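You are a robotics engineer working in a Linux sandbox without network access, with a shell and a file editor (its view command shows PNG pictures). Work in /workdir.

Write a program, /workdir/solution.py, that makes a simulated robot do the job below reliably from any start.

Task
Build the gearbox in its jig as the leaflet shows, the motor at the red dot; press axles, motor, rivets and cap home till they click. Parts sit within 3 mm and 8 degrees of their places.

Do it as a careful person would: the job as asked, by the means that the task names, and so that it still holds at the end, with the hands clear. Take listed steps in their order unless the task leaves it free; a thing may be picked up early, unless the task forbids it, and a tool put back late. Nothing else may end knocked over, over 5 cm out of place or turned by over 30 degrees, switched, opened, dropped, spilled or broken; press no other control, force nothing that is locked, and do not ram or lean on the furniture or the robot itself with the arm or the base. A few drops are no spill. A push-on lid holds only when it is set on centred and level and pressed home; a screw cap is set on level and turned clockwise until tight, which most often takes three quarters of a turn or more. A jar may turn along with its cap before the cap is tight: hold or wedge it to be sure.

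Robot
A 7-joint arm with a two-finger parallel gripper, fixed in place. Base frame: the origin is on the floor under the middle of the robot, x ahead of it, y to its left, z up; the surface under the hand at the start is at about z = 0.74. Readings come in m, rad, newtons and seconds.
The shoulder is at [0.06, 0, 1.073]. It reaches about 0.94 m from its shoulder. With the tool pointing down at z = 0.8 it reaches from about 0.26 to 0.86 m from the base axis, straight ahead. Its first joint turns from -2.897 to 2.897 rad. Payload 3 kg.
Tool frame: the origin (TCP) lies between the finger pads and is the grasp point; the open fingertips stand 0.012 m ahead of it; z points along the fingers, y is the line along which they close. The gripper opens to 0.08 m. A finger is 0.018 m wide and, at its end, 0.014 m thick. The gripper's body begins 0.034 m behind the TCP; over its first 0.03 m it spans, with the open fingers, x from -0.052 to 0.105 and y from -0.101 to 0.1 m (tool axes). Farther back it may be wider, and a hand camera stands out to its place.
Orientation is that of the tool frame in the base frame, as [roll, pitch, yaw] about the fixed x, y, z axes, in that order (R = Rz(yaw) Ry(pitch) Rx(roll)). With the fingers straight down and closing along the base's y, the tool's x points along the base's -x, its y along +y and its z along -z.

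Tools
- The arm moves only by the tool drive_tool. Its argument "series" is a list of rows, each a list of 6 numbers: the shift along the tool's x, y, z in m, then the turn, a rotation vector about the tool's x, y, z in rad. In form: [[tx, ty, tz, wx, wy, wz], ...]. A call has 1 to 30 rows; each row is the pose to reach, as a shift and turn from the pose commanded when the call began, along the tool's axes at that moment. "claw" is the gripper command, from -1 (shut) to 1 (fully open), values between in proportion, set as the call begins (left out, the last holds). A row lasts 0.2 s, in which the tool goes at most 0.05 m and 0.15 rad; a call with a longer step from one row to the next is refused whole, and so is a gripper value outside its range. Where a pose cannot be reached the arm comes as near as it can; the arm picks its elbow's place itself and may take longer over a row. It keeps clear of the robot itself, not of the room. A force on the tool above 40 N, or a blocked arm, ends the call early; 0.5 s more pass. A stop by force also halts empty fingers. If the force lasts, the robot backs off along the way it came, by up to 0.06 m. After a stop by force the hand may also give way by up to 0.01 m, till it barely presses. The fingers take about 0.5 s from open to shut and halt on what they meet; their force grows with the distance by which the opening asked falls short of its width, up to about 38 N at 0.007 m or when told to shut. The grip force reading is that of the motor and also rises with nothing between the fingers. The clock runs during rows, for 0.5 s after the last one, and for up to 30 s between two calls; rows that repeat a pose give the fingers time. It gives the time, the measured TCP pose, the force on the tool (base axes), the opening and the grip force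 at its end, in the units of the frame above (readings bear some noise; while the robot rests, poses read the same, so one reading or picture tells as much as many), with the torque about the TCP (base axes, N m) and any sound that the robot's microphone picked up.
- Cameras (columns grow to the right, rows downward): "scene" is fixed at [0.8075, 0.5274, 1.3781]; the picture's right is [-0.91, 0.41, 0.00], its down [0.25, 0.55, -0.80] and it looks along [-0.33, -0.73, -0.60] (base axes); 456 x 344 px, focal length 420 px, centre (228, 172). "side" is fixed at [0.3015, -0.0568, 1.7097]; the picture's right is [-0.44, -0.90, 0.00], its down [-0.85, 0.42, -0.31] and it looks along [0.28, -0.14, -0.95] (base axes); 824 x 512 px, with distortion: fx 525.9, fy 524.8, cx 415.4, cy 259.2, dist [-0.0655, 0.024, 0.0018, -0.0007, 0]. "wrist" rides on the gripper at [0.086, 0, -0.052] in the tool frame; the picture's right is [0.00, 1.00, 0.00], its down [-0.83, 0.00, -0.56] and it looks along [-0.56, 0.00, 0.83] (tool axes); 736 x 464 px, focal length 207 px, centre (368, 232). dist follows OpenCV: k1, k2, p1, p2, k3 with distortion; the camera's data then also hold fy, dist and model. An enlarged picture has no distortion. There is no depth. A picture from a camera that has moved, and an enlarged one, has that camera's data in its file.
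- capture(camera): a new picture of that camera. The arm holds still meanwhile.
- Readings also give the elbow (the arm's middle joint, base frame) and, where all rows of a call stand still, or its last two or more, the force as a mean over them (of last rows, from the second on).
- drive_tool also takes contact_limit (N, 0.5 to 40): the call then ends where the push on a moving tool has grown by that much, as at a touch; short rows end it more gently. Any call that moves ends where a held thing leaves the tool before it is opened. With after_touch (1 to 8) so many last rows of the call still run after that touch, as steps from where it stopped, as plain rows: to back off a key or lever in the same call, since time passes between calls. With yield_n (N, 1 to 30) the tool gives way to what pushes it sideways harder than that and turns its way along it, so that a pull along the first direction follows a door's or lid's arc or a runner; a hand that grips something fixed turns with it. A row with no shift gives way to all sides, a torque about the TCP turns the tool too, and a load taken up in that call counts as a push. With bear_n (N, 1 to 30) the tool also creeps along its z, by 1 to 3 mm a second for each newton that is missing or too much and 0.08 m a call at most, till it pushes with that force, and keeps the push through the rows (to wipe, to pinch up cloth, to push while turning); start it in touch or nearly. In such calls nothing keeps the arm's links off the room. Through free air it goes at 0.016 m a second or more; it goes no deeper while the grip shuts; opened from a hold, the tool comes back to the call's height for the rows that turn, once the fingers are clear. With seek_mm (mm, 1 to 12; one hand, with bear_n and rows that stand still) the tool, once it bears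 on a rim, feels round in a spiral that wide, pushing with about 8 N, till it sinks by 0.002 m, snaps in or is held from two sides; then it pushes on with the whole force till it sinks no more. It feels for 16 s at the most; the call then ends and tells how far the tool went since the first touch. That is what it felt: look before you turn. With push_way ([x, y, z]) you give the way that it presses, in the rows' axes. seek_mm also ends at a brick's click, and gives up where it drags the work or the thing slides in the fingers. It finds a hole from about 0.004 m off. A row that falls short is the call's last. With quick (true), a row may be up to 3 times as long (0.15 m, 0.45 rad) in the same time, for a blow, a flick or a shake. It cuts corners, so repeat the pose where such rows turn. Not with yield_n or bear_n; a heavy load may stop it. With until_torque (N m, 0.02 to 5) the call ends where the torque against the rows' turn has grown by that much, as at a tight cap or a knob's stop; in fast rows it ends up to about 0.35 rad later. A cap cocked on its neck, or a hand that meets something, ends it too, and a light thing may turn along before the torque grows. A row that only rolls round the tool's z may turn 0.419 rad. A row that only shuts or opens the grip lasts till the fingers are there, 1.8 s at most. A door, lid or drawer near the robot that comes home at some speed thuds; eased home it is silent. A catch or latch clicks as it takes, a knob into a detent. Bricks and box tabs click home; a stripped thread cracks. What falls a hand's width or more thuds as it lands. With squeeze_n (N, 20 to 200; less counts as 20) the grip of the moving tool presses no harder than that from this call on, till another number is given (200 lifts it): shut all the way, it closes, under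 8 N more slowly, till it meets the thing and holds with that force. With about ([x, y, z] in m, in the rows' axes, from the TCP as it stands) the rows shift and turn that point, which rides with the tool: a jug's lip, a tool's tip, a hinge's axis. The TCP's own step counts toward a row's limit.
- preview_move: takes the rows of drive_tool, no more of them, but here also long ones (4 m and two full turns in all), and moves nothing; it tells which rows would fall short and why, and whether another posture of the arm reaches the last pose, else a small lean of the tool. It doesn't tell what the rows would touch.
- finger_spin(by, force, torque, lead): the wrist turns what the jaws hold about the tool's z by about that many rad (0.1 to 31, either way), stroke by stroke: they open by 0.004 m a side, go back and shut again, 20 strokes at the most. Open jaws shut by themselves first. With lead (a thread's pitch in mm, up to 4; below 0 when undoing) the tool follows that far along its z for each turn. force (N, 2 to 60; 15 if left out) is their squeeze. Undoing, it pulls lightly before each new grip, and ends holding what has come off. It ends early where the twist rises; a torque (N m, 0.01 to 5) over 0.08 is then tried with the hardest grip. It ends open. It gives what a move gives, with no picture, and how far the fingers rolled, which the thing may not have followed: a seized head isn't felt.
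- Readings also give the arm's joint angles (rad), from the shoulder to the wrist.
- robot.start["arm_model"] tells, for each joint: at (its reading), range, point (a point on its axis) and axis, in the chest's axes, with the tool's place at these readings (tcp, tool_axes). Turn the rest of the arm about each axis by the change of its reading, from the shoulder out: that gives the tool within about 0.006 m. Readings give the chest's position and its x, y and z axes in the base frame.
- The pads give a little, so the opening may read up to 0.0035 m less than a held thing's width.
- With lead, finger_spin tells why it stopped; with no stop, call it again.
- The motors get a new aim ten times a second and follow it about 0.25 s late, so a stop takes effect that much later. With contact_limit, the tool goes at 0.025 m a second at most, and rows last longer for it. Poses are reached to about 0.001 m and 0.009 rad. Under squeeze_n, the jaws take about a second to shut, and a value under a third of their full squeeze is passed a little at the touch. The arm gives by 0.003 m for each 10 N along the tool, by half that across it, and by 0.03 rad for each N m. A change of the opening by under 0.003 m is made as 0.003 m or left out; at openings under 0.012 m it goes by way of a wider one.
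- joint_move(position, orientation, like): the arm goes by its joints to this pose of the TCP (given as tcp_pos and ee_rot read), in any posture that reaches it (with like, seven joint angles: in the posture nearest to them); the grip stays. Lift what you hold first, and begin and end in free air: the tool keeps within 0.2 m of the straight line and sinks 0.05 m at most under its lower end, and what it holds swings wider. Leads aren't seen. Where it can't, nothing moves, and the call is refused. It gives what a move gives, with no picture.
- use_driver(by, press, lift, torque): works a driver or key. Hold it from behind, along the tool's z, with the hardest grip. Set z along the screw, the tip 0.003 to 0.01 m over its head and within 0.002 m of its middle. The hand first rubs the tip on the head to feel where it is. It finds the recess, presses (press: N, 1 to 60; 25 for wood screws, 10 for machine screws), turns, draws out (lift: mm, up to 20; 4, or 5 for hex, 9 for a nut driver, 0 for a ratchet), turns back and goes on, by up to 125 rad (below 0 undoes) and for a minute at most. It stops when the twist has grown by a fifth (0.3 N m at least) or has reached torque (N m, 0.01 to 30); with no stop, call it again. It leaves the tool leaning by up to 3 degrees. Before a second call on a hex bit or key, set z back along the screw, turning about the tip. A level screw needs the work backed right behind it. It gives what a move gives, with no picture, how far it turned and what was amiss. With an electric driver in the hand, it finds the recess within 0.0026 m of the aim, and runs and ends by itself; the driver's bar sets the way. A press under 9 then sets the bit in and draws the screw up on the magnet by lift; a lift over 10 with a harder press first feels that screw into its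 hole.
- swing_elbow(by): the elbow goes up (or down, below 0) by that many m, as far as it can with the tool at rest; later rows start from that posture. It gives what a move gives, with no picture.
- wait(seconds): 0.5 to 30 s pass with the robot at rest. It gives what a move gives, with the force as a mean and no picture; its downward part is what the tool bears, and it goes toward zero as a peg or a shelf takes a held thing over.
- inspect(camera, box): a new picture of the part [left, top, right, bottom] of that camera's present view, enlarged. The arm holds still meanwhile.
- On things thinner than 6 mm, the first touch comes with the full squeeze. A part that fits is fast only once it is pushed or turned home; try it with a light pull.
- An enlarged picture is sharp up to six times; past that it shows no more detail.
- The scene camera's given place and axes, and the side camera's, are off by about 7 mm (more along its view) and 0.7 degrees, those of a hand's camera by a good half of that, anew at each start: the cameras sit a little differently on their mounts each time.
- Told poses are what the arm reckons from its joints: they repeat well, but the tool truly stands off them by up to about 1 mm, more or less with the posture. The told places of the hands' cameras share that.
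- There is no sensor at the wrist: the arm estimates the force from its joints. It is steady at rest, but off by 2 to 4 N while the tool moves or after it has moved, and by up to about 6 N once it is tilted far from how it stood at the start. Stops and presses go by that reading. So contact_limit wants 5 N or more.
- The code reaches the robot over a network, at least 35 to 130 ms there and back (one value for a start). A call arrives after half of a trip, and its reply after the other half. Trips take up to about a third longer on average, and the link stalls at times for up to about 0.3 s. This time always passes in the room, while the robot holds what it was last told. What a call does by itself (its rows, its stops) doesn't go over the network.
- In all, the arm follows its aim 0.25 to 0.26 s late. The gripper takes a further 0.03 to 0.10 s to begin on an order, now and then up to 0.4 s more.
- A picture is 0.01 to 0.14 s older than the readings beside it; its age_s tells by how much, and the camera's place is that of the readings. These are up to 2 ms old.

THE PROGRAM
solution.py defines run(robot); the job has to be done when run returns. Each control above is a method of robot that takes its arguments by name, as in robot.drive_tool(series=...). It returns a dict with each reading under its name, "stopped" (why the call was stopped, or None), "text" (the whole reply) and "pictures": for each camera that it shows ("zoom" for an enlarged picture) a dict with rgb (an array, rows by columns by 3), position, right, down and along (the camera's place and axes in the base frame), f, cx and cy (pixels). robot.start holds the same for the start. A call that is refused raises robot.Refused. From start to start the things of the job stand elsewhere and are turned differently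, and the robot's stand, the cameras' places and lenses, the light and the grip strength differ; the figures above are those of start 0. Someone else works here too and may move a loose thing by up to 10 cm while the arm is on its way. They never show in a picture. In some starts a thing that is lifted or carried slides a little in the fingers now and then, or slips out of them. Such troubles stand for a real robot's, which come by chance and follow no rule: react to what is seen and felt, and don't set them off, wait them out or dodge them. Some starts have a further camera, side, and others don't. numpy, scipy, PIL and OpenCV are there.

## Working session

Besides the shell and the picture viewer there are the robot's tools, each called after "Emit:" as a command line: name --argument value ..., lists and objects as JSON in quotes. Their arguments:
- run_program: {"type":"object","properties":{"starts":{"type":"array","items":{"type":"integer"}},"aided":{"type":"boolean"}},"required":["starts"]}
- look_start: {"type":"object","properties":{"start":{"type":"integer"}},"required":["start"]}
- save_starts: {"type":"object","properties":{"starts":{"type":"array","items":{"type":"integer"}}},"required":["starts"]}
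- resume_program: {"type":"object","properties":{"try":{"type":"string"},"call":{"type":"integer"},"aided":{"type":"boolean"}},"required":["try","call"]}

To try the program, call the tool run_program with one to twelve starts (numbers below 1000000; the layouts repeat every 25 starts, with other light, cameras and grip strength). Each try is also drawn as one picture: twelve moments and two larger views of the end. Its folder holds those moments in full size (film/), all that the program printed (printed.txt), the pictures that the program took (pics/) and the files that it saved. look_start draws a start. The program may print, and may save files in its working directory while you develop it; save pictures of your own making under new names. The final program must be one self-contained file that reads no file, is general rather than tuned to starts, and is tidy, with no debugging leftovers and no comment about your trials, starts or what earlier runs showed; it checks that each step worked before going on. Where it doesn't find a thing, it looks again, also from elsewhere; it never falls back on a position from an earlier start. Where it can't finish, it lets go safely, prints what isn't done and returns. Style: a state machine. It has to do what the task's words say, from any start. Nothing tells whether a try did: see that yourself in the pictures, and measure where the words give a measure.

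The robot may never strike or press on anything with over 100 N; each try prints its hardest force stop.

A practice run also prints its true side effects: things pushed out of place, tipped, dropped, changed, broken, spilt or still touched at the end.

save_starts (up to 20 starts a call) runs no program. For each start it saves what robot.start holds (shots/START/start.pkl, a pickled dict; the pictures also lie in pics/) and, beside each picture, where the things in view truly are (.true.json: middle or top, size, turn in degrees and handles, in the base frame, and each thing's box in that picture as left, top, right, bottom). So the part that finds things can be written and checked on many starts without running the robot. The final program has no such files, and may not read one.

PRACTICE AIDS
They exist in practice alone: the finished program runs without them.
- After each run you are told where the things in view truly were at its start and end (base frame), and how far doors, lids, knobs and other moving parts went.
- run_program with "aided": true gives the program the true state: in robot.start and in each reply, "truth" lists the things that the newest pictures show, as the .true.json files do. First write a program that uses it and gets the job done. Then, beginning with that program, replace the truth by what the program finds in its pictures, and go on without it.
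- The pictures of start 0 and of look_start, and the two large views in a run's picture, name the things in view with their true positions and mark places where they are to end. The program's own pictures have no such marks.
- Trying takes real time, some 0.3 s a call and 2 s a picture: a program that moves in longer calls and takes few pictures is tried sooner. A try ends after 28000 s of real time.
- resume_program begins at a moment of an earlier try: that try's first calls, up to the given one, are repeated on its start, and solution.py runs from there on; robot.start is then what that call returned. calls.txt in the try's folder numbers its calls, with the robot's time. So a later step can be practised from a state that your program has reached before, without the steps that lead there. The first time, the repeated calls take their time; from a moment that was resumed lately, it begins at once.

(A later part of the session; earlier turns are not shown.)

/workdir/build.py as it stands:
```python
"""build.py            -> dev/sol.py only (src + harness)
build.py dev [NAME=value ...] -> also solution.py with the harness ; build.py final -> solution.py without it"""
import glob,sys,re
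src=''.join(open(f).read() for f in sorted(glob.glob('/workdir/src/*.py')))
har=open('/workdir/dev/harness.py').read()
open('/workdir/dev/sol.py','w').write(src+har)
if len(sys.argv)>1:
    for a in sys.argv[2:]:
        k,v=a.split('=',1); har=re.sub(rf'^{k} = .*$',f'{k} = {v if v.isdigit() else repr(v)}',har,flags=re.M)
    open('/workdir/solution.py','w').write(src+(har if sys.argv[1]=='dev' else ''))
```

```bash
cd /workdir && cat src/a_head.py src/e_arm.py src/i_bench.py
```

```text
"""Builds the note feed gearbox in its jig, in the order of the leaflet."""
import itertools
import math
import re
from collections import Counter
from dataclasses import dataclass, replace
from enum import Enum, auto
from functools import cached_property
from operator import itemgetter

import cv2
import numpy as np
from scipy import fft, ndimage
from scipy.spatial.transform import Rotation

MM = 1e-3
DEG = math.pi / 180
EX, EY, EZ = np.eye(3)
first, second = itemgetter(0), itemgetter(1)


# ---------------------------------------------------------------- poses

def unit(v):
    v = np.asarray(v, float)
    return v / (np.linalg.norm(v, axis=-1, keepdims=True) + 1e-12)


def rot(vec):
    return cv2.Rodrigues(np.asarray(vec, float))[0]


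def rotvec(R):
    return Rotation.from_matrix(R[:3, :3]).as_rotvec()


def pose(p=(0, 0, 0), R=None):
    T = np.eye(4)
    T[:3, 3] = p
    if R is not None:
        T[:3, :3] = R
    return T


def flat_pose(x, y, z, yaw):
    return pose((x, y, z), rot(EZ * yaw))


def inv(T):
    return pose(-T[:3, :3].T @ T[:3, 3], T[:3, :3].T)


def apply(T, points):
    return np.asarray(points, float) @ T[:3, :3].T + T[:3, 3]


def at(T, x=0.0, y=0.0, z=0.0):
    """The place of a point that is given in mm in the frame T."""
    return apply(T, np.array([x, y, z]) * MM)


def moved(T, shift):
    return pose(T[:3, 3] + shift, T[:3, :3])


def nudged(T, step):
    """T shifted by step[:3] and turned by step[3:] about its origin, in the parent's axes."""
    return pose(T[:3, 3] + step[:3], rot(step[3:]) @ T[:3, :3])


def line_between(a, b, step, turn=0.14):
    """Poses on the straight way from a to b, no farther apart than a step (m) and a turn (rad)."""
    change = np.r_[b[:3, 3] - a[:3, 3], rotvec(b @ inv(a))]
    count = max(1, math.ceil(np.linalg.norm(change[:3]) / step), math.ceil(np.linalg.norm(change[3:]) / turn))
    return [nudged(a, change * (i + 1) / count) for i in range(count)]


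def heading(T):
    return math.atan2(T[1, 0], T[0, 0])


def wrap(angle):
    return (angle + math.pi) % (2 * math.pi) - math.pi


def direction(angle):
    return np.array([math.cos(angle), math.sin(angle), 0.0])


def angle_between(a, b):
    return math.acos(np.clip(np.dot(unit(a), unit(b)), -1, 1))


def frame_along(z, x=None):
    """Axes whose z is given and whose x lies as near to the given one as it can."""
    z = unit(z)
    if x is None or np.linalg.norm(np.cross(z, unit(x))) < 1e-3:
        x = EX if abs(z[0]) < 0.8 else EY
    y = unit(np.cross(z, x))
    return np.column_stack([np.cross(y, z), y, z])


def distance(a, b):
    return float(np.linalg.norm(np.asarray(a) - np.asarray(b)))


# ---------------------------------------------------------------- the arm

DOWN = np.diag([-1.0, 1.0, -1.0])


def turn_matrices(axis, angles):
    K = np.cross(np.eye(3), axis)
    return np.eye(3) + np.sin(angles)[:, None, None] * K + (1 - np.cos(angles))[:, None, None] * (K @ K)


def tool_axes(yaw, lean=(0.0, 0.0, 0.0)):
    """The fingers point down, with the camera on the side of -x turned by yaw; then the tool turns by lean."""
    return rot(lean) @ rot(EZ * yaw) @ DOWN


def yaw_and_lean(R):
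    across = np.cross(-EZ, R[:3, 2])
    lean = unit(across) * angle_between(-EZ, R[:3, 2])
    return heading(rot(-lean) @ R[:3, :3] @ DOWN), lean


class Kinematics:
    """The arm's joints, from the model that the robot gives of itself."""

    def __init__(self, start):
        model = start["arm_model"]
        chest = pose(start["chest position"], np.array(start["chest axes"]).T)
        self.rest = np.array(model["at"])
        self.limits = np.array(model["range"])
        self.points = apply(chest, model["point"])
        self.axes = unit(np.array(model["axis"]) @ chest[:3, :3].T)
        self.tool = chest @ pose(model["tcp"], Rotation.from_matrix(np.array(model["tool_axes"]).T).as_matrix())
        self.shoulder = self.points[0]

    def forward(self, q):
        """The tool's axes and place, and each joint's point and axis, for rows of joint angles."""
        R, p = np.tile(np.eye(3), (len(q), 1, 1)), np.zeros((len(q), 3))
        points, axes = [], []
        for point, axis, angles in zip(self.points, self.axes, (q - self.rest).T):
            points.append(R @ point + p)
            axes.append(R @ axis)
            R = R @ turn_matrices(axis, angles)
            p = points[-1] - R @ point
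        return R @ self.tool[:3, :3], R @ self.tool[:3, 3] + p, np.stack(points, 1), np.stack(axes, 1)

    def bearing(self, p):
        return np.arctan2(p[..., 1] - self.shoulder[1], p[..., 0] - self.shoulder[0])

    def solve(self, goals):
        """Joint angles with the elbow up, their least distance from a limit, and the joints' points."""
        goals = np.asarray(goals)
        bearing = self.bearing(goals[:, :3, 3] - 0.2 * goals[:, :3, 2])
        q = np.tile([0.0, 0.5, 0.0, 1.7, 0.0, 0.95, 0.0], (len(goals), 1))
        q[:, 0] = bearing
        q[:, 6] = bearing - np.arctan2(-goals[:, 1, 0] - goals[:, 0, 1], goals[:, 1, 1] - goals[:, 0, 0])
        free = [0, 1, 3, 4, 5, 6]
        for _ in range(16):
            R, p, points, axes = self.forward(q)
            miss = np.hstack([goals[:, :3, 3] - p,
                              0.3 * Rotation.from_matrix(goals[:, :3, :3] @ R.transpose(0, 2, 1)).as_rotvec()])
            J = np.concatenate([np.cross(axes, p[:, None] - points), 0.3 * axes], 2)[:, free]
            step = np.linalg.solve(J @ J.transpose(0, 2, 1) + 1e-4 * np.eye(6), J @ miss[..., None])[..., 0]
            q[:, free] += step / np.maximum(1, np.abs(step).max(1, keepdims=True) / 0.4)
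            q[:, 3] = np.maximum(q[:, 3], 0.5)
        middle = self.limits.mean(1)
        q = middle + wrap(q - middle)
        room = np.minimum(q - self.limits[:, 0], self.limits[:, 1] - q).min(1)
        room = np.minimum(room, q[:, 3] - 0.55)
        return q, np.where(np.linalg.norm(miss, axis=1) < 1e-3, room, -1.0), points


class Arm:
    """Moves the tool through poses in the base frame and keeps track of the pose that it aims at."""

    def __init__(self, robot):
        self.robot = robot
        self.joints = Kinematics(robot.start)
        self.reading = robot.start
        self.aim = self.pose
        self.doubt = 1.0
        self.clicked = False    # whether a part has snapped in since this was last cleared
        self.popped = False     # whether a part has come out of its snap since then

    @property
    def pose(self):
        return pose(self.reading["tcp_pos"], Rotation.from_euler("xyz", self.reading["ee_rot"]).as_matrix())

    @property
    def gap(self):
        return self.reading["finger_gap"]

    def drive(self, poses, gap=None, loaded=False, **options):
        """One call through the poses; tells why it was stopped, if it was."""
        steps = [inv(self.aim) @ T for T in poses]
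        if gap is not None:
            options["claw"] = float(np.clip(gap / 0.04 - 1, -1, 1))
        self.reading = self.robot.drive_tool(series=[[*S[:3, 3], *rotvec(S)] for S in steps], **options)
        for sound in re.findall("snap|click|pop", str(self.reading.get("heard"))):
            self.popped |= sound == "pop" and not self.clicked
            self.clicked = sound != "pop"
        stopped, now = self.reading["stopped"], self.pose
        pressed = loaded or "contact_limit" in options
        if not stopped and not pressed and self.off(poses[-1]) > 1:
            stopped = "fell short"
        if stopped:
            self.aim, self.doubt = now, 2.0
        elif pressed:
            self.aim = poses[-1]
        else:
            share = self.doubt / (self.doubt + 1)
            error = np.r_[now[:3, 3] - poses[-1][:3, 3], rotvec(now @ inv(poses[-1]))]
            self.aim, self.doubt = nudged(poses[-1], share * error), share + 0.03
        return stopped

    def off(self, T):
        """How far the tool stands from a pose, as a share of what is usual at most."""
        now = self.pose
        return max(distance(now[:3, 3], T[:3, 3]) / (3 * MM), np.linalg.norm(rotvec(now @ inv(T))) / (1.5 * DEG))

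    def follow(self, poses, **options):
        poses = [T for a, b in zip([self.aim, *poses], poses) for T in line_between(a, b, 0.045)]
        while poses:
            turned = np.cumsum([np.linalg.norm(rotvec(inv(a) @ b)) for a, b in zip([self.aim] + poses, poses)])
            count = min(30, int((turned < 2.8).sum()))
            stopped = self.drive(poses[:count], **options)
            if stopped:
                return stopped
            poses = line_between(self.aim, poses[count], 0.045) + poses[count + 1:] if poses[count:] else []
        return None

    def path(self, goals, speed=0.04):
        """Evenly timed poses from the present aim through the goals, setting off and arriving gently."""
        stations = [self.aim, *goals]
        q = self.joints.solve(stations)[0]
        q[0] = self.reading["joint angles"]
        knots = []
        for T, angles in zip(stations, q):
            yaw, lean = yaw_and_lean(T)
            unwound = angles[0] + angles[2] - angles[6]
            offset = T[:3, 3] - self.joints.shoulder
            knots.append([math.hypot(*offset[:2]), self.joints.bearing(T[:3, 3]), offset[2],
                          unwound + wrap(yaw - unwound), *lean[:2]])
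        knots = np.array(knots)
        change = np.diff(knots, axis=0)
        shift = np.hypot(np.hypot(change[:, 0], change[:, 2]), change[:, 1] * np.maximum(knots[1:, 0], knots[:-1, 0]))
        turn = np.abs(change[:, 3]) + np.linalg.norm(change[:, 4:], axis=1)
        rows = np.maximum(np.maximum(shift / speed, turn / 0.135), 1e-3)
        times = np.r_[0, np.cumsum(rows)]
        count = math.ceil(times[-1])
        even = np.linspace(0, times[-1], count + 1)
        eased = np.convolve(np.r_[0, even, times[-1], times[-1]], [0.25, 0.5, 0.25], "valid")
        poses = []
        for t in eased:
            reach, bearing, height, yaw, *lean = (np.interp(t, times, column) for column in knots.T)
            poses.append(pose(self.joints.shoulder + reach * direction(bearing) + height * EZ, tool_axes(yaw, (*lean, 0))))
        return poses

    def move(self, *goals, speed=0.04, rest=0, **options):
        poses = self.path(goals, speed)
        return self.follow(poses + poses[-1:] * rest, **options)

    def creep(self, goal, limit=8.0, step=1.0 * MM):
        """Goes straight to a pose in short rows; stops at a touch."""
        return self.follow(line_between(self.aim, goal, step), contact_limit=limit)

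    @property
    def contorted(self):
        """Whether the elbow has swung far out or the wrist has flipped over."""
        q = self.reading["joint angles"]
        return abs(q[2]) > 1.1 or q[5] < 0.05 and abs(q[4]) > 1.1

    @property
    def wrist_bend(self):
        """The turn of the tool that would straighten a wrist which is bent backward."""
        q = np.array([self.reading["joint angles"]])
        return self.joints.forward(q)[3][0, 5] * max(-q[0, 5], 0.0)

    def unwind(self, T):
        """Goes to a pose by the joints, into the usual posture. Tells whether it could."""
        try:
            self.reading = self.robot.joint_move(position=T[:3, 3].tolist(), like=self.joints.solve([T])[0][0].tolist(),
                                                 orientation=Rotation.from_matrix(T[:3, :3]).as_euler("xyz").tolist())
        except self.robot.Refused:
            return False
        self.aim, self.doubt = self.pose, 2.0
        return not self.reading["stopped"]

    def press(self, force, travel):
        """Presses down till it clicks, has gone so far or bears with the force; then takes the load off.

        Under a load the tool gives way upward and outward, so the aim goes down and inward.
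        """
        start, top, unloaded = self.aim, self.pose[2, 3], self.reading["force"][2]
        inward = -direction(self.joints.bearing(start[:3, 3]))
        depth = sunk = 0.0
        for _ in range(9):
            missing = force - (self.reading["force"][2] - unloaded)
            if missing < 1.5 or self.clicked or sunk > travel:
                break
            depths = depth + min(0.35 * missing, 4.0) * MM * np.array([0.3, 0.65, 1, 1])
            if self.drive([moved(start, 0.25 * (d - sunk) * inward - d * EZ) for d in depths], loaded=True):
                return top - self.pose[2, 3]
            depth, sunk = depths[-1], top - self.pose[2, 3]
        self.drive([moved(start, -sunk * EZ)] * 2, loaded=True)
        return sunk

    def grip(self, gap):
        return self.drive([self.aim], gap=gap, loaded=True)


# ---------------------------------------------------------------- the leaflet's steps and the bench

@dataclass(eq=False)
class Step:
    kind: Kind
    seat: tuple             # in mm from the middle of the case's underside
    entry: float            # the part is guided over so many mm above its seat
    lifts: tuple = (0,)     # the heights above its seat at which it may be let go
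    clicks: bool = False


AXLE_TOP = 37
STEPS = [
    Step(CASE, (0, 0, 0), 6),
    *(Step(AXLE, (x, 0, 4), top - 4, clicks=True) for x, top in zip(AXLE_X, BOSS_TOPS)),
    *(Step(GEAR, (x, 0, top), AXLE_TOP - top, (30 - top, 31.5 - top)) for x, top in zip(AXLE_X[:3], BOSS_TOPS)),
    Step(OUTPUT, (AXLE_X[3], 0, BOSS_TOPS[3]), AXLE_TOP - BOSS_TOPS[3], (7.5, 9)),
    Step(MOTOR, (MOTOR_X, 0, 8.75), 9, (0, 2, 4, 5.5), clicks=True),
    *(Step(kind, (x, 0, top + 7.5), AXLE_TOP - top - 7.5, (23 - top, 24.5 - top)) for kind, x, top in zip(SLEEVES, AXLE_X, BOSS_TOPS)),
    Step(PLATE, (0, 0, 34), 21),
    *(Step(RIVET, (x, y, 28), 9, (0, 2, 4), clicks=True) for x, y in POSTS),
    Step(ROLLER, (AXLE_X[3], 0, 37), 18, (0, 3, 6)),
    Step(CAP, (AXLE_X[3], 0, 49), 6, (0, 2), clicks=True)]

# What holds a part upright on the board: the places, the height of the part's underside, the guided depth.
HOLDERS = {AXLE: (AXLE_CUPS, 6, 11), RIVET: (RIVET_CUPS, 9, 9), MOTOR: ([MOTOR_RING], 10, 7)}
UPSIDE_DOWN = pose(R=DOWN)


@dataclass(eq=False)
class Goal:
    """A place to bring a part to, with all the poses in which it may be let go there."""
    name: str
    seat: np.ndarray
    entry: float
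    poses: np.ndarray
    costs: np.ndarray


def alike_poses(kind, T, count=24):
    """The poses that a part cannot be told apart in."""
    turns = list(spins(np.zeros(3), count if kind.round else 2 if kind is MOTOR else 1))
    flips = [np.eye(4), pose(EZ * kind.height * MM, rot(EX * math.pi))][:1 + kind.flips]
    return [T @ turn @ flip for flip in flips for turn in turns]


def guided_goal(name, kind, seat, entry, lifts, cost):
    rows = [(moved(T, EZ * lift * MM), cost + 0.2 * (lift - lifts[0])) for lift in lifts for T in alike_poses(kind, seat)]
    return Goal(name, seat, entry * MM, *map(np.array, zip(*rows)))


class Bench:
    """What is known of where everything is."""

    def __init__(self, joints, board, jig):
        self.joints, self.board, self.jig = joints, board, jig
        self.fixtures = [board, jig]
        self.loose = []
        self.spares = {}        # for each kind, the next likeliest places of a part
        self.built = {}         # the part of each step that is done
        self.failed = []        # poses that the tool did not get to
        self.clutter = None

    @property
    def floor(self):
        return self.board.pose[2, 3]

    def things(self, but=None):
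        return [thing for thing in [*self.fixtures, *self.built.values(), *self.loose] if thing is not but]

    def missing(self):
        """How many parts of each kind are nowhere to be seen."""
        return Counter(step.kind for step in STEPS if step not in self.built) - Counter(part.kind for part in self.loose)

    def carries(self, part, slack, but=None):
        """Whether the bench or a known thing lies close under a part."""
        corners = np.vstack(part.blocks)
        low, high = corners.min(0) - slack, corners.max(0) + slack
        blocks = [block for thing in self.things(but) for block in thing.blocks]
        return low[2] < self.floor or any((block.max(0) > low).all() and (block.min(0) < high).all() for block in blocks)

    def seat(self, step):
        return self.jig.pose @ pose(np.add(step.seat, (0, 0, JIG_TOP)) * MM)

    def register(self, views, fixture):
        """What makes told poses true near the jig or the board, in the posture of these views."""
        whole = near = fixture.kind.shape
        if fixture is self.jig and self.built:
            near = Shape()
            for step in self.built:
                near.include(step.kind.shape, np.add(step.seat, (0, 0, JIG_TOP)), rims=not step.kind.toothed)
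            whole = Shape().include(near).include(whole)
        solids = [part.solid for part in self.loose if distance(part.middle, fixture.middle) < 0.2]

        def error(x):
            return fixture.pose @ flat_pose(*x) @ inv(fixture.pose)

        x = np.zeros(4)
        for shape, spread, widths in ((whole, (1.5, 1.5, 0.5, 0.3), (2, 1.3, 0.8, 0.5)),
                                      (near, (0.4, 0.4, 0.1, 0.3), (0.5, 0.35, 0.25))):
            x, met = fit_edges(lambda x: [(v, shape, fixture.pose, solids, error(x) @ v.pose) for v in views],
                               x, np.array(spread) * (MM, MM, MM, DEG), widths)
        return error(x) if met > 0.25 else np.eye(4), met

    def on_jig(self, part):
        return (np.abs(apply(inv(self.jig.pose), part.middle)[:2]) < np.array([76, 42]) * MM + min(part.kind.radius, 0.03) / 2).all()

    def undo(self, step):
        """Counts a step as not done, and with it those whose parts keep the hand from its part."""
        for later in STEPS[STEPS.index(step):]:
            covers = later.kind is PLATE or later.seat[:2] == step.seat[:2] and later.kind is not GEAR
            if covers and later in self.built:
                self.loose.append(self.built.pop(later))

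    def relief(self, things, centre, half, cell, margins):
        origin = centre[:2] - half * MM
        points = grid(flat_pose(*origin, 0, 0), (0, 2 * half), (0, 2 * half), cell)
        heights = np.zeros(points.shape[:2], np.float32)
        for block in sorted((block for thing in things for block in thing.blocks), key=lambda b: b[:, 2].max()):
            fill_hull(heights, (block[:, :2] - origin) / (cell * MM), float(block[:, 2].max()))
        return Relief(np.maximum(heights, self.clutter.at(points) + np.float32(self.floor)), origin, cell * MM, margins)

    def overview(self, but=None):
        return self.relief(self.things(but), at(self.board.pose, -100, -130), 640, 4, (6, 14))

    def site(self, centre, part, lying_there=True, reach=50):
        near = self.relief(self.things(part), centre, reach + part.kind.radius / MM, 0.5, (0.6, 1.5, 3))
        return Site(self.joints, near, self.overview(None if lying_there else part), self.failed)

    def free_spot(self, part=None):
        """An open place on the mat that the arm reaches with ease, away from where a part lies now."""
        relief = self.overview()
        heights = relief.maps[0]
        room = cv2.distanceTransform(np.uint8(heights < self.floor + MM), cv2.DIST_L2, 5) * relief.cell
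        points = np.dstack([*np.meshgrid(*[o + np.arange(len(heights)) * relief.cell for o in relief.origin]), 0 * heights + self.floor])
        reach = np.linalg.norm((points - self.joints.shoulder)[..., :2], axis=2)
        wanted = 0.085 + (part.kind.radius if part else 0) / 2
        score = np.minimum(room, wanted) - np.maximum(np.abs(reach - 0.52) - 0.06, 0)
        score -= 0.03 * np.linalg.norm(points - self.jig.pose[:3, 3], axis=2)
        return points[np.unravel_index(score.argmax(), score.shape)]

    def open_goal(self, name, part, turns, costs, lifts=(0.5,)):
        """Poses on a free spot, for some turns of the part."""
        spot, rows = self.free_spot(part), []
        for (R, cost), lift in itertools.product(zip(turns, costs), lifts):
            T = about_middle(part.kind, spot, R)
            rise = self.floor + lift * MM - apply(T, part.kind.shape.corners)[:, 2].min()
            rows.append((moved(T, EZ * rise), cost + 0.15 * lift))
        return Goal(name, pose(spot), 0.0, *map(np.array, zip(*rows)))

    def goals(self, part, step, used):
        """Where a part may go next, best first: its seat, or a place from which that is easier to reach."""
        kind, tilt = part.kind, tilt_of(part.pose)
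        tilt = min(tilt, math.pi - tilt) if kind.flips else tilt
        if step:
            cost = 5.0 * (tilt > 25 * DEG and kind not in HOLDERS and used["upright"] < 3)
            yield guided_goal("seat", kind, self.seat(step), step.entry, step.lifts, cost)
        if kind in HOLDERS:
            yield from self.holder_goals(part, 3.0 + 3 * used["holder"])
        else:
            for share, cost in ((0, 3.0), (0.3, 3.5), (0.6, 5.0), (0.9, 7.0)):
                if not share or share * kind.tipping < tilt and not kind.length:
                    yield self.tilted_goal("upright", part, share * kind.tipping, cost + 3 * used["upright"])
        if not kind.length and kind is not GEAR and tilt > 40 * DEG:
            for angle, cost in ((90, 5.0), (105, 6.0)) if tilt > 140 * DEG else ((90, 9.0),):
                yield self.tilted_goal("lying", part, angle * DEG, cost + 4 * used["lying"])

    def holder_goals(self, part, cost):
        """The free holders of a part's kind that are nearest to the jig."""
        places, height, entry = HOLDERS[part.kind]
        seats = [self.board.pose @ pose(np.r_[place, height] * MM) for place in places]
        seats = [T for T in seats if all(distance(other.middle[:2], T[:2, 3]) > 0.012 + other.kind.radius / 2
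                                         for other in self.loose if not other.kind.length)]
        for T in sorted(seats, key=lambda T: distance(T[:3, 3], self.jig.pose[:3, 3]))[:2]:
            yield guided_goal("holder", replace(part.kind, flats=False), T, entry, (0, 2, 4), cost)

    def tilted_goal(self, name, part, tilt, cost):
        """A free spot, with the part tilted by an angle; a lying part is best left across the arm's reach."""
        outward = direction(self.joints.bearing(self.free_spot(part)))
        ends = [T[:3, :3] for T in alike_poses(part.kind, np.eye(4), 1)][::1 + (part.kind is MOTOR)]
        turns = [rot(EZ * angle * DEG) @ rot(EY * side * tilt) @ end
                 for angle in range(0, 360, 30 if tilt else 15) for side in (SIDES if tilt else (1,)) for end in ends]
        costs = [cost + 3 * abs(R[:, 2] @ outward) * (name == "lying") for R in turns]
        return self.open_goal(name, part, turns, costs, (0.5, 4, 12, 28) if tilt else (0.5, 3))

    def plan(self, part, step, used):
        """The next move for a part, or None where the hand has no room to take it."""
        site = self.site(part.middle, part)
        ways, best = [grasps for grasps in ways_to_take(part.kind, part.pose, site) if grasps], None
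        for goal in self.goals(part, step, used) if ways else ():
            if not best or goal.costs.min() + min(grasps[0].cost for grasps in ways) < best.cost:
                best = self.plan_onward(part, ways, goal, best)
        for slant in (0, 8, -8, 15, -15, 20, -20):
            if not best or best.cost > 16 and not slant:
                ways += rough_ways(part.kind, part.pose, site, slant)
                best = self.plan_onward(part, ways, self.aside_goal(part, 11.0 + 6 * used["aside"]), best)
        if not best and not part.kind.length and not self.on_jig(part):
            best = way_to_rake(part.kind, part.pose, self.site(part.middle, part, reach=160), self.free_spot(part))
        return best

    def aside_goal(self, part, cost=0.0):
        """A free spot, with the part leaning as it does now."""
        turns = [rot(EZ * angle * DEG) @ part.pose[:3, :3] for angle in range(0, 360, 15)]
        return self.open_goal("aside", part, turns, [cost] * len(turns), (1.5, 10, 20, 35))

    def plan_onward(self, part, ways, goal, best=None):
        return cheapest_move(ways, goal, self.site(goal.seat[:3, 3], part, False), best)

    def plan_push(self, part, step):
        """An upright grasp with which to bring home a part that is in its guide already."""
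        seat = self.seat(step)
        up = EZ * max(part.middle[2] - at(seat, z=part.kind.height / 2)[2], 0.0)
        home = moved(part.pose, -up)
        grasps = [grasp for way in ways_to_take(part.kind, home, self.site(part.middle, part)) for grasp in way]
        best = min(grasps, key=lambda grasp: grasp.cost + 4 * tilt_of(grasp.tool @ UPSIDE_DOWN), default=None)
        return best and replace(best, tool=moved(best.tool, up), part=moved(best.part, up), spot=best.part,
                                goal=Goal("home", best.part, step.entry * MM, None, None))

    def look_poses(self, part, eyes, avoid):
        """Two poses of the tool, turned alike, from which the camera sees a part well."""
        centre, scale = part.middle, 1.6 if part.kind.length else 1.0
        bearing = self.joints.bearing(centre)
        pairs, costs = [], []
        for yaw, lean, (x, z, cost) in itertools.product(np.arange(12) * 30 * DEG + bearing, (0, 15, 30), LOOKS):
            R = tool_axes(yaw, direction(bearing - math.pi / 2) * lean * DEG)
            pairs.append([pose(centre - R @ (x, 45 * side, z) * MM * scale, R) for side in SIDES])
            costs.append(cost + sum(max(0.0, 1.2 - distance(eyes.camera(pairs[-1][0])[:3, 3], old) / 0.1) for old in avoid))
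        pairs = np.array(pairs)
        costs = costs + Site(self.joints, None, self.overview(), self.failed).rate(pairs, finger_points(0, 80), aloft=True).mean(1)
        points = apply(part.pose, part.kind.shape.corners[::3]) * 0.8 + centre * 0.2
        others = [thing for thing in self.things(part) if distance(thing.middle, centre) < thing.kind.radius + 0.05]
        best = np.argsort(costs)[:40]
        for i in best:
            for T in pairs[i]:
                eye = eyes.camera(T)[:3, 3]
                costs[i] += 2 * np.mean(sum(thing.hides(points, eye) for thing in others) > 0)
        i = min(best, key=lambda i: costs[i])
        return list(pairs[i]) if np.isfinite(costs[i]) else []


# Where a part may lie in the tool's x and z (mm) to be looked at, and what each choice costs.
LOOKS = ((45, 75, 0.1), (10, 80, 0.0), (-35, 85, 0.6), (-80, 110, 1.5))
```

```bash
cd /workdir && cat dev/exp.py dev/x3.py && cat dev/tr.sh && dev/tr.sh 023_start16 270 320 | cut -c1-260
```

```text
"exp.py snapshot file : solution.py = program + harness + the experiment(job, arm, robot) in file"
import sys,subprocess
subprocess.run(['python','/workdir/build.py'])
s=open('/workdir/dev/sol.py').read()+open(sys.argv[2]).read()+f'''
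def run(robot):
    robot = Recorder(robot, int(os.path.basename({sys.argv[1]!r})[:4])); job = snap_load({sys.argv[1]!r}, robot)
    try: experiment(job, job.arm, robot)
    except Exception: print(traceback.format_exc()[-700:])
    open('trace.txt', 'w').write('\\n'.join(_LOG) + '\\n'); pickle.dump(robot.log, open('log.pkl', 'wb'))
def P(arm, *a): r = arm.reading; print(*a, np.array(r['tcp_pos']) * 1000, np.array(r['force']), np.array(r['ft_torque']), r.get('heard') or '', str(r['stopped'] or '')[:30])
'''
open('/workdir/solution.py','w').write(s)
def experiment(job, arm, robot):
    part, move = job.part, job.move; kind = part.kind
    job.travel(moved(move.tool, EZ * 0.03), (move.width + OPENING) * MM)
    def shot(label, T):
        view = job.photo(apply(T, kind.shape.corners), 5 * MM)
        ax = frame_along(-EZ, view.tool[:3, 0]); out = []
        for spread in ((2, 2, 0.01, .3, .3, 1), (0.01, 2, 2, .3, .3, 1), (2, 2, 2, 2, 2, 1)):
            R, met = _fit_pose([view], kind, T, spread, (1.2, 0.8, 0.5, 0.35, 0.25, 0.15), axes=ax)
            out.append(f"{met:.2f} {ax.T @ (at(R, z=8) - at(T, z=8)) / MM}")
        print(label, np.array(arm.reading['tcp_pos']) * 1000, 'gap %.1f' % (arm.gap / MM), ' | '.join(out))
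        robot.inspect(camera='scene', box=[174 - 38, 228 - 29, 174 + 38, 228 + 29])
    shot('above', move.part)
    arm.move(moved(move.tool, EZ * 0.01), speed=0.01); arm.creep(move.tool, step=2 * MM); robot.wait(seconds=0.5)
    shot('down', move.part)
    arm.grip(0.0); held = inv(arm.pose) @ move.part
    shot('grip', move.part)
    job.rise(2 * MM); shot('2mm', arm.pose @ held)
    job.rise(30 * MM); shot('30mm', arm.pose @ held)
    arm.move(moved(arm.aim, EZ * 0.03), rest=2); shot('60mm', arm.pose @ held)
    arm.reading = robot.wait(seconds=8); shot('wait', arm.pose @ held)
#!/bin/bash
# tr.sh run [from [to]] : trace between two call numbers
d=$(ls -d /workdir/runs/*$1 | tail -1)
awk -v a=${2:-0} -v b=${3:-99999} '/^\[/{n=substr($1,2)+0} n>=a&&n<=b' $d/trace.txt | grep -v "CHOOSE->LOCATE" | awk '/SEARCH->|SURVEY->/{s=1;print;next} /^\[/{s=0} !s' | sed 's/  */ /g; s/\[ /[/g; s/ \]/]/g; s/ cpu=[0-9.]*//; s/ q3=[-0-9.]*//' | cut -c1-${W:-200}
[270] LOCATE->PLAN red sleeve b=[192.62 -75.87 8.32] t0 t=450
 identify red sleeve score=0.92 d=[-1.74 -0.57 0.28] tilt=0
[275] PLAN->PICK red sleeve b=[192.62 -75.87 8.32] t0 goal=seat cost=0.2 w=9.6 rough=False tilt 8->8 lift=13.0 mid=[-1.18 0. 9.39] t=450
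[275] PICK->CARRY red sleeve b=[192.62 -75.87 8.32] t0 gap=9.0 t=461
 fit red sleeve met=0.95 d=[0.24 0.1 0.02] r=[-0.03 -0.04 0.]
[281] CARRY->ALIGN red sleeve b=[192.62 -75.87 8.32] t0 t=468
[282] ALIGN->INSERT red sleeve b=[-304.79 -100.33 63.7] t0 seat[0.28 30.07 0.05] t=470
 register met=0.76 d=[0.29 -2.43 -0.03] r=-0.01
 hand 0.97 0.57 0.49 0.47 0.47 0.36 0.37 0.97 d=[-0.84 -0.02 -2.76] r=[-0. -0.75 -0.]
[285] INSERT->RELEASE red sleeve b=[-304.79 -100.33 63.7] t0 seat[0.28 30.07 0.05] t=472
 #286 ['contact_limit=7'] pop p=[619.2 77.3 793.2] F=[1. -0. 1.] 
[286] RELEASE->CHECK red sleeve b=[-305.22 -100.74 47.19] t0 seat[0.59 13.56 0.21] t=475
[288] CHECK->CHOOSE red sleeve b=[-305.03 -100.18 33.63] t0 seat[0. 0. 0.] t=475
 register met=0.77 d=[0.68 -2.18 -0.01] r=-0.03
 fit red sleeve met=0.95 d=[0.05 0.03 0.83] r=[0.01 -0.02 0.]
 fit red sleeve met=0.95 d=[0.04 -0.01 -1.65] r=[0.04 -0.02 0.]
 fit red sleeve met=0.55 d=[0.04 -0.02 -2.23] r=[-1.56 0.33 0.]
 fit red sleeve met=0.51 d=[-0.05 0.03 -1.17] r=[-1.72 -0.65 -0.]
 fit red sleeve met=0.42 d=[-0.14 0.01 -0.59] r=[0.63 -2.01 -0.01]
 fit red sleeve met=0.42 d=[-0.19 0.02 -1.13] r=[-1.24 -1.7 0.]
 fit red sleeve met=0.49 d=[-0.42 0.25 1.07] r=[0.75 -3.83 0.02]
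[290] LOCATE->PLAN red sleeve b=[-305.9 -99.91 33.69] t0 t=481
 register met=0.79 d=[0.09 -1.36 0.41] r=0.09
 identify red sleeve score=0.85 d=[0.26 0.88 0.06] tilt=0
[294] PLAN->PICK red sleeve b=[-305.9 -99.91 33.69] t0 goal=upright cost=3.3 w=9.6 rough=False tilt 0->0 lift=0.5 mid=[-4.5 0. 9.5] t=481
[294] PICK->CARRY red sleeve b=[-305.9 -99.91 33.69] t0 gap=9.2 t=493
 fit red sleeve met=0.94 d=[-0.31 1.38 0.04] r=[0.01 -0. 0.]
[300] CARRY->INSERT red sleeve b=[-305.9 -99.91 33.69] t0 t=496
[301] INSERT->RELEASE red sleeve b=[-305.9 -99.91 33.69] t0 t=499
[302] RELEASE->CHOOSE red sleeve b=[-51.92 -225.5 8.14] t0 t=502
[304] LOCATE->PLAN axle b=[-305.06 -100.12 28.66] t0 seat[0.06 0.03 0.01] t=507
 register met=0.77 d=[-0.08 -0.64 0.2] r=0.04
 identify axle score=0.37 d=[0.05 0.03 0.03] tilt=0
[308] PLAN->PICK axle b=[-305.06 -100.12 28.66] t0 seat[0.06 0.03 0.01] goal=home cost=0.1 w=3.0 rough=False tilt 0->0 lift=0.0 mid=[-0. -0. 15.5] t=507
[308] PICK->INSERT axle b=[-305.06 -100.12 28.66] t0 seat[0.06 0.03 0.01] gap=2.4 t=520
 fit axle met=0.91 d=[-0.39 1.69 0.13] r=[-0.02 0.02 0.]
 #313 ['claw=-1.0'] snap p=[620.7 78.6 784.2] F=[-0. -2. 3.] 
[313] INSERT->PRESS axle b=[-305.06 -100.12 28.66] t0 seat[0.06 0.03 0.01] t=521
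[314] PRESS->RELEASE axle b=[-305.06 -100.12 28.66] t0 seat[0.06 0.03 0.01] t=526
 #315 [] p=[620.5 78.6 784.1] F=[-0. -3. 10.] 
 #316 [] p=[620.8 79. 783.6] F=[-0. -2. 17.] 
 #317 [] p=[620.3 78.9 778.9] F=[1. -1. 16.] 
[318] RELEASE->CHECK axle b=[-306.89 -100.25 23.49] t0 seat[1.87 -5.14 0.23] t=529
[320] CHECK->PLAN axle b=[-305.02 -100.14 28.78] t0 seat[0.03 0.15 0.06] t=529
 register met=0.79 d=[0.42 -1.95 0.14] r=-0.03
 fit axle met=0.91 d=[0.03 -0. 0.15] r=[-0. 0.06 -0.]
```

```bash
cd /workdir && python dev/an.py 023_start18 | cut -c1-400 | tail -40; python dev/an.py 023_start19 | cut -c1-400 | tail -30
```

```text
== 023_start18 
30 motor: L30(.51 t91) lying9.6,4/3 
44 case: L44(.74 t0) seat0.3,4/4 
67 axle: L67(.62 t0) seat0.0,0/0 P13 * L89(.60 t0) seat0.0,0/0 x x x P14 * L140(.56 t0) seat0.0,0/0 x P18 * L175(.60 t0) seat0.0,0/0 P15 * 
203 white gear: L203(.64 t0) seat1.6,16/16 L222(.67 t0) seat1.6,16/16 A233(h.85 d0.3 r3 g.71) L241(.71 t0) seat1.8,16/16 
260 output gear: L260(.78 t0) seat0.1,8/8 A271(h.73 d1.3 r2 g.70) 
279 motor: L279(.74 t91) holder6.2,48/43 A290(h.69 d1.3 r1 g.66) L296(.58 t0) seat0.7,0/0 C(0.0 1.1 1.7) home0.9,0/0 P33 C(0.3 0.8 2.1) home0.9,0/0 P13 * 
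352 red sleeve: L352(.92 t0) seat0.1,0/0 A363(h.94 d1.4 r0 g.75) 
371 yellow sleeve: L371(.90 t0) seat0.1,0/0 
390 blue sleeve: L390(.92 t0) seat0.3,0/0 A401(h.90 d2.0 r0 g.68) 
409 plate: L409(.86 t0) seat0.3,4/4 
428 rivet: L428(.78 t90) lying11.1,4/4 pick432>LOCATE[met=0.89 gap=21.6] L439(.05 t90)>SEARCH SEARCH443 L461(.82 t90) seat6.2,52/38 pick465>LOCATE[met=0.49 gap=15.0] L473(.82 t90) seat6.2,52/38 pick478>LOCATE[met=0.50 gap=15.4] L486(.81 t90) seat5.8,52/38 pick491>LOCATE[met=0.55 gap=15.7] L499(.83 t90) seat6.3,52/38 pick504>LOCATE[met=0.50 gap=15.7] L512( t90)>SEARCH SEARCH512 L531(.37 t90)>CHOOSE
== 023_start19 
26 case: L26(.80 t0) seat0.4,8/8 
48 axle: L48(.71 t0) seat0.0,0/0 P14 * L70(.63 t0) seat0.0,0/0 P17 * L97(.67 t0) seat0.0,0/0 P19 * L124(.62 t0) seat0.0,0/0 P16 * 
146 white gear: L146(.83 t0) seat0.6,0/0 L165(.76 t0) seat0.6,0/0 L184(.79 t0) seat0.6,0/0 
206 output gear: L206(.81 t0) seat0.0,0/0 A217(h.74 d1.0 r0 g.78) 
225 motor: L225(0.07 t90)>SEARCH SEARCH229 L247(.68 t91) lying9.4,0/1 L261(.72 t90) seat6.5,34/56 C(0.0 0.8 0.8) home0.9,0/0 P18 * 
293 red sleeve: L293(.92 t0) seat0.1,0/0 A304(h.94 d1.2 r1 g.82) 
312 yellow sleeve: L312(.82 t0) seat0.0,0/0 
331 blue sleeve: L331(.83 t0) seat0.2,0/0 A342(h.43 d0.9 r0 g.76) 
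350 plate: L350(.94 t0) seat0.3,4/4 
369 rivet: L369(.74 t90) holder7.6,50/40 L389(.75 t0) seat0.3,0/0 P17 * L412(.82 t91) seat6.1,50/41 C(0.1 1.4 0.2) home0.3,0/0 P16 * L446(.83 t90) lying11.4,0/0 L460(.81 t90) seat5.4,50/40 A471(h.94 d1.0 r0 g.74) C(0.1 1.3 0.1) home0.3,0/0 P19 * L492(.85 t90) aside13.2,11/11 pick496>LOCATE[met=0.93 row 1: the forc gap=15.8] L503(.37 t90)>SEARCH SEARCH507 L525(.75 t90) noplan 
529 roller: L529(.84 t0) noplan 
533 rivet: L533(.78 t90) noplan 
537 roller: L537(.83 t0) noplan 
541 rivet: L541(.78 t90) noplan 
545 roller: L545(.83 t0) noplan 
549 rivet: L549(.77 t90) noplan 
553 roller: L553(.83 t0) noplan 
557 rivet: L557( t90)>SEARCH SEARCH557 L578(.76 t90) noplan L582(.79 t90) noplan L586(.78 t89) noplan L590(.78 t90) noplan L594( t90)>SEARCH SEARCH594 SEARCH612 L630(.70 t90) noplan L634(.77 t90) noplan L638(.75 t90) noplan L642(.77 t90) noplan L646( t90)>SEARCH SEARCH646 L664(.76 t90) noplan L668(.78 t90) noplan L672(.78 t89) noplan L676( t89)>FINISH
```

```bash
cd /workdir && W=330 dev/tr.sh 023_start18 420 510; python dev/an.py 023_start18 | tail -1 | cut -c400-1500
```

```text
[420] ALIGN->INSERT plate b=[-274.52 -99.51 74.61] t0 seat[1.17 30.98 0.09] t=714
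 register met=0.58 d=[0.37 -0.42 -0.34] r=-0.08
 hand 0.90 0.94 0.94 0.94 0.43 0.90 0.90 0.90 d=[-0.06 -0.06 -0.32] r=[-0.71 0.22 0.28]
[423] INSERT->RELEASE plate b=[-274.52 -99.51 74.61] t0 seat[1.17 30.98 0.09] t=719
[424] RELEASE->CHECK plate b=[-275.2 -100.02 43.59] t0 seat[0.44 -0.04 0.4] t=722
[426] CHECK->CHOOSE plate b=[-275.23 -100.45 43.62] t0 seat[0. 0. 0.] t=722
 register met=0.57 d=[0.2 -0.63 -0.66] r=-0.21
 fit plate met=0.86 d=[0.3 0.57 -0.4] r=[0.08 -0.04 -0.16]
[428] LOCATE->PLAN rivet b=[-170. -19.6 5.72] t90 t=730
 identify rivet score=0.78 d=[-0.41 -0.26 0.73] tilt=90
[432] PLAN->PICK rivet b=[-170. -19.6 5.72] t90 goal=lying cost=11.1 w=16.0 rough=False tilt 4->4 lift=5.4 mid=[2.42 -0. 9.1] t=730
[432] PICK->LOCATE rivet b=[-170. -19.6 5.72] t90 gap=21.6 t=747
 fit rivet met=0.89 d=[0.73 0.16 0.05] r=[-0.01 0.01 0.18]
[439] LOCATE->SEARCH rivet b=[-170. -19.6 5.72] t90 t=753
 identify rivet score=0.05 d=[14.14 -7.24 0.44] tilt=93
[443] SEARCH->CHOOSE rivet b=[-170. -19.6 5.72] t90 roller[-245 -11 5].92; cap[217 34 13].54; rivet[46 -51 7].57; rivet[-100 -121 5].55; rivet[102 -84 12].51 fix=[4.08 0.38 -9.28][0.07 0.24 0.36] t=778
[461] LOCATE->PLAN rivet b=[-100.12 -120.25 5.03] t90 t=788
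 identify rivet score=0.82 d=[0.26 0.24 0.19] tilt=90
[465] PLAN->PICK rivet b=[-100.12 -120.25 5.03] t90 goal=seat cost=6.2 w=9.5 rough=False tilt 52->38 lift=4.0 mid=[-2.78 -0. 14.52] t=788
[465] PICK->LOCATE rivet b=[-100.12 -120.25 5.03] t90 gap=15.0 t=810
 fit rivet met=0.49 d=[-0.34 1.15 -0.14] r=[-0.09 -0. 1.88]
[473] LOCATE->PLAN rivet b=[-100.75 -121.53 4.97] t90 t=821
 identify rivet score=0.82 d=[-1.35 -0.46 -0.06] tilt=90
[478] PLAN->PICK rivet b=[-100.75 -121.53 4.97] t90 goal=seat cost=6.2 w=9.5 rough=False tilt 52->38 lift=4.0 mid=[-2.78 -0. 14.52] t=821
[478] PICK->LOCATE rivet b=[-100.75 -121.53 4.97] t90 gap=15.4 t=844
 fit rivet met=0.50 d=[-0.53 2.71 0.22] r=[0.22 0.01 1.26]
[486] LOCATE->PLAN rivet b=[-98.32 -124.59 5.39] t90 t=854
 identify rivet score=0.81 d=[-0.45 -3.89 0.41] tilt=90
[491] PLAN->PICK rivet b=[-98.32 -124.59 5.39] t90 goal=seat cost=5.8 w=9.5 rough=False tilt 52->38 lift=4.0 mid=[-2.15 -0. 14.03] t=854
[491] PICK->LOCATE rivet b=[-98.32 -124.59 5.39] t90 gap=15.7 t=878
 fit rivet met=0.55 d=[0.02 1.8 -0.32] r=[-0.19 -0. 2.64]
[499] LOCATE->PLAN rivet b=[-96.46 -124.11 4.98] t90 t=888
 identify rivet score=0.83 d=[1.66 -0.97 -0.45] tilt=90
[504] PLAN->PICK rivet b=[-96.46 -124.11 4.98] t90 goal=seat cost=6.3 w=9.5 rough=False tilt 52->38 lift=4.0 mid=[-2.78 0. 14.52] t=888
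[504] PICK->LOCATE rivet b=[-96.46 -124.11 4.98] t90 gap=15.7 t=911
 fit rivet met=0.50 d=[0.03 1.1 0.] r=[-0.09 -0. 2.99]
E L535(.82 t90) seat6.2,52/38 pick539>LOCATE[met=0.52 gap=15.0] L547(.79 t90) seat5.9,52/38 pick552>LOCATE[met=0.45 row 8: the forc gap=15.0] L558(.75 t89) holder8.1,34/55 pick565>LOCATE[met=0.92 gap=15.0] L572(.82 t90) holder8.2,34/56 pick576>LOCATE[met=0.93 row 1: the forc gap=16.2] L583( t90)>SEARCH SEARCH583 L601(.39 t90)>SEARCH SEARCH605 L623(.82 t90) holder8.2,34/56 pick627>LOCATE[met=0.91 gap=15.7] L634(.80 t90) holder8.2,34/56 pick638>LOCATE[met=0.93 row 8: the forc gap=15.7] L643(.81 t90) seat8.2,52/38 pick647>LOCATE[met=0.43 row 1: the forc gap=16.6] L655(.82 t90) seat8.2,52/38 pick660>LOCATE[met=0.55 gap=15.0] L668( t90)>SEARCH SEARCH668 L687(.83 t90) seat8.6,52/38 pick691>LOCATE[met=0.60 row 8: the forc gap=15.0] L697(.83 t90) lying9.5,0/0 pick702>LOCATE[met=0.86 row 8: the forc gap=15.0] L707(.81 t90) lying10.1,16/16 pick711>LOCATE[met=0.92 gap=15.8] L719(.77 t90) lying10.1,16/16 pick724>LOCATE[met=0.93 row 8: the forc gap=15.8] L730( t90)>SEARCH SEARCH730 L748( t90)>FINISH
```

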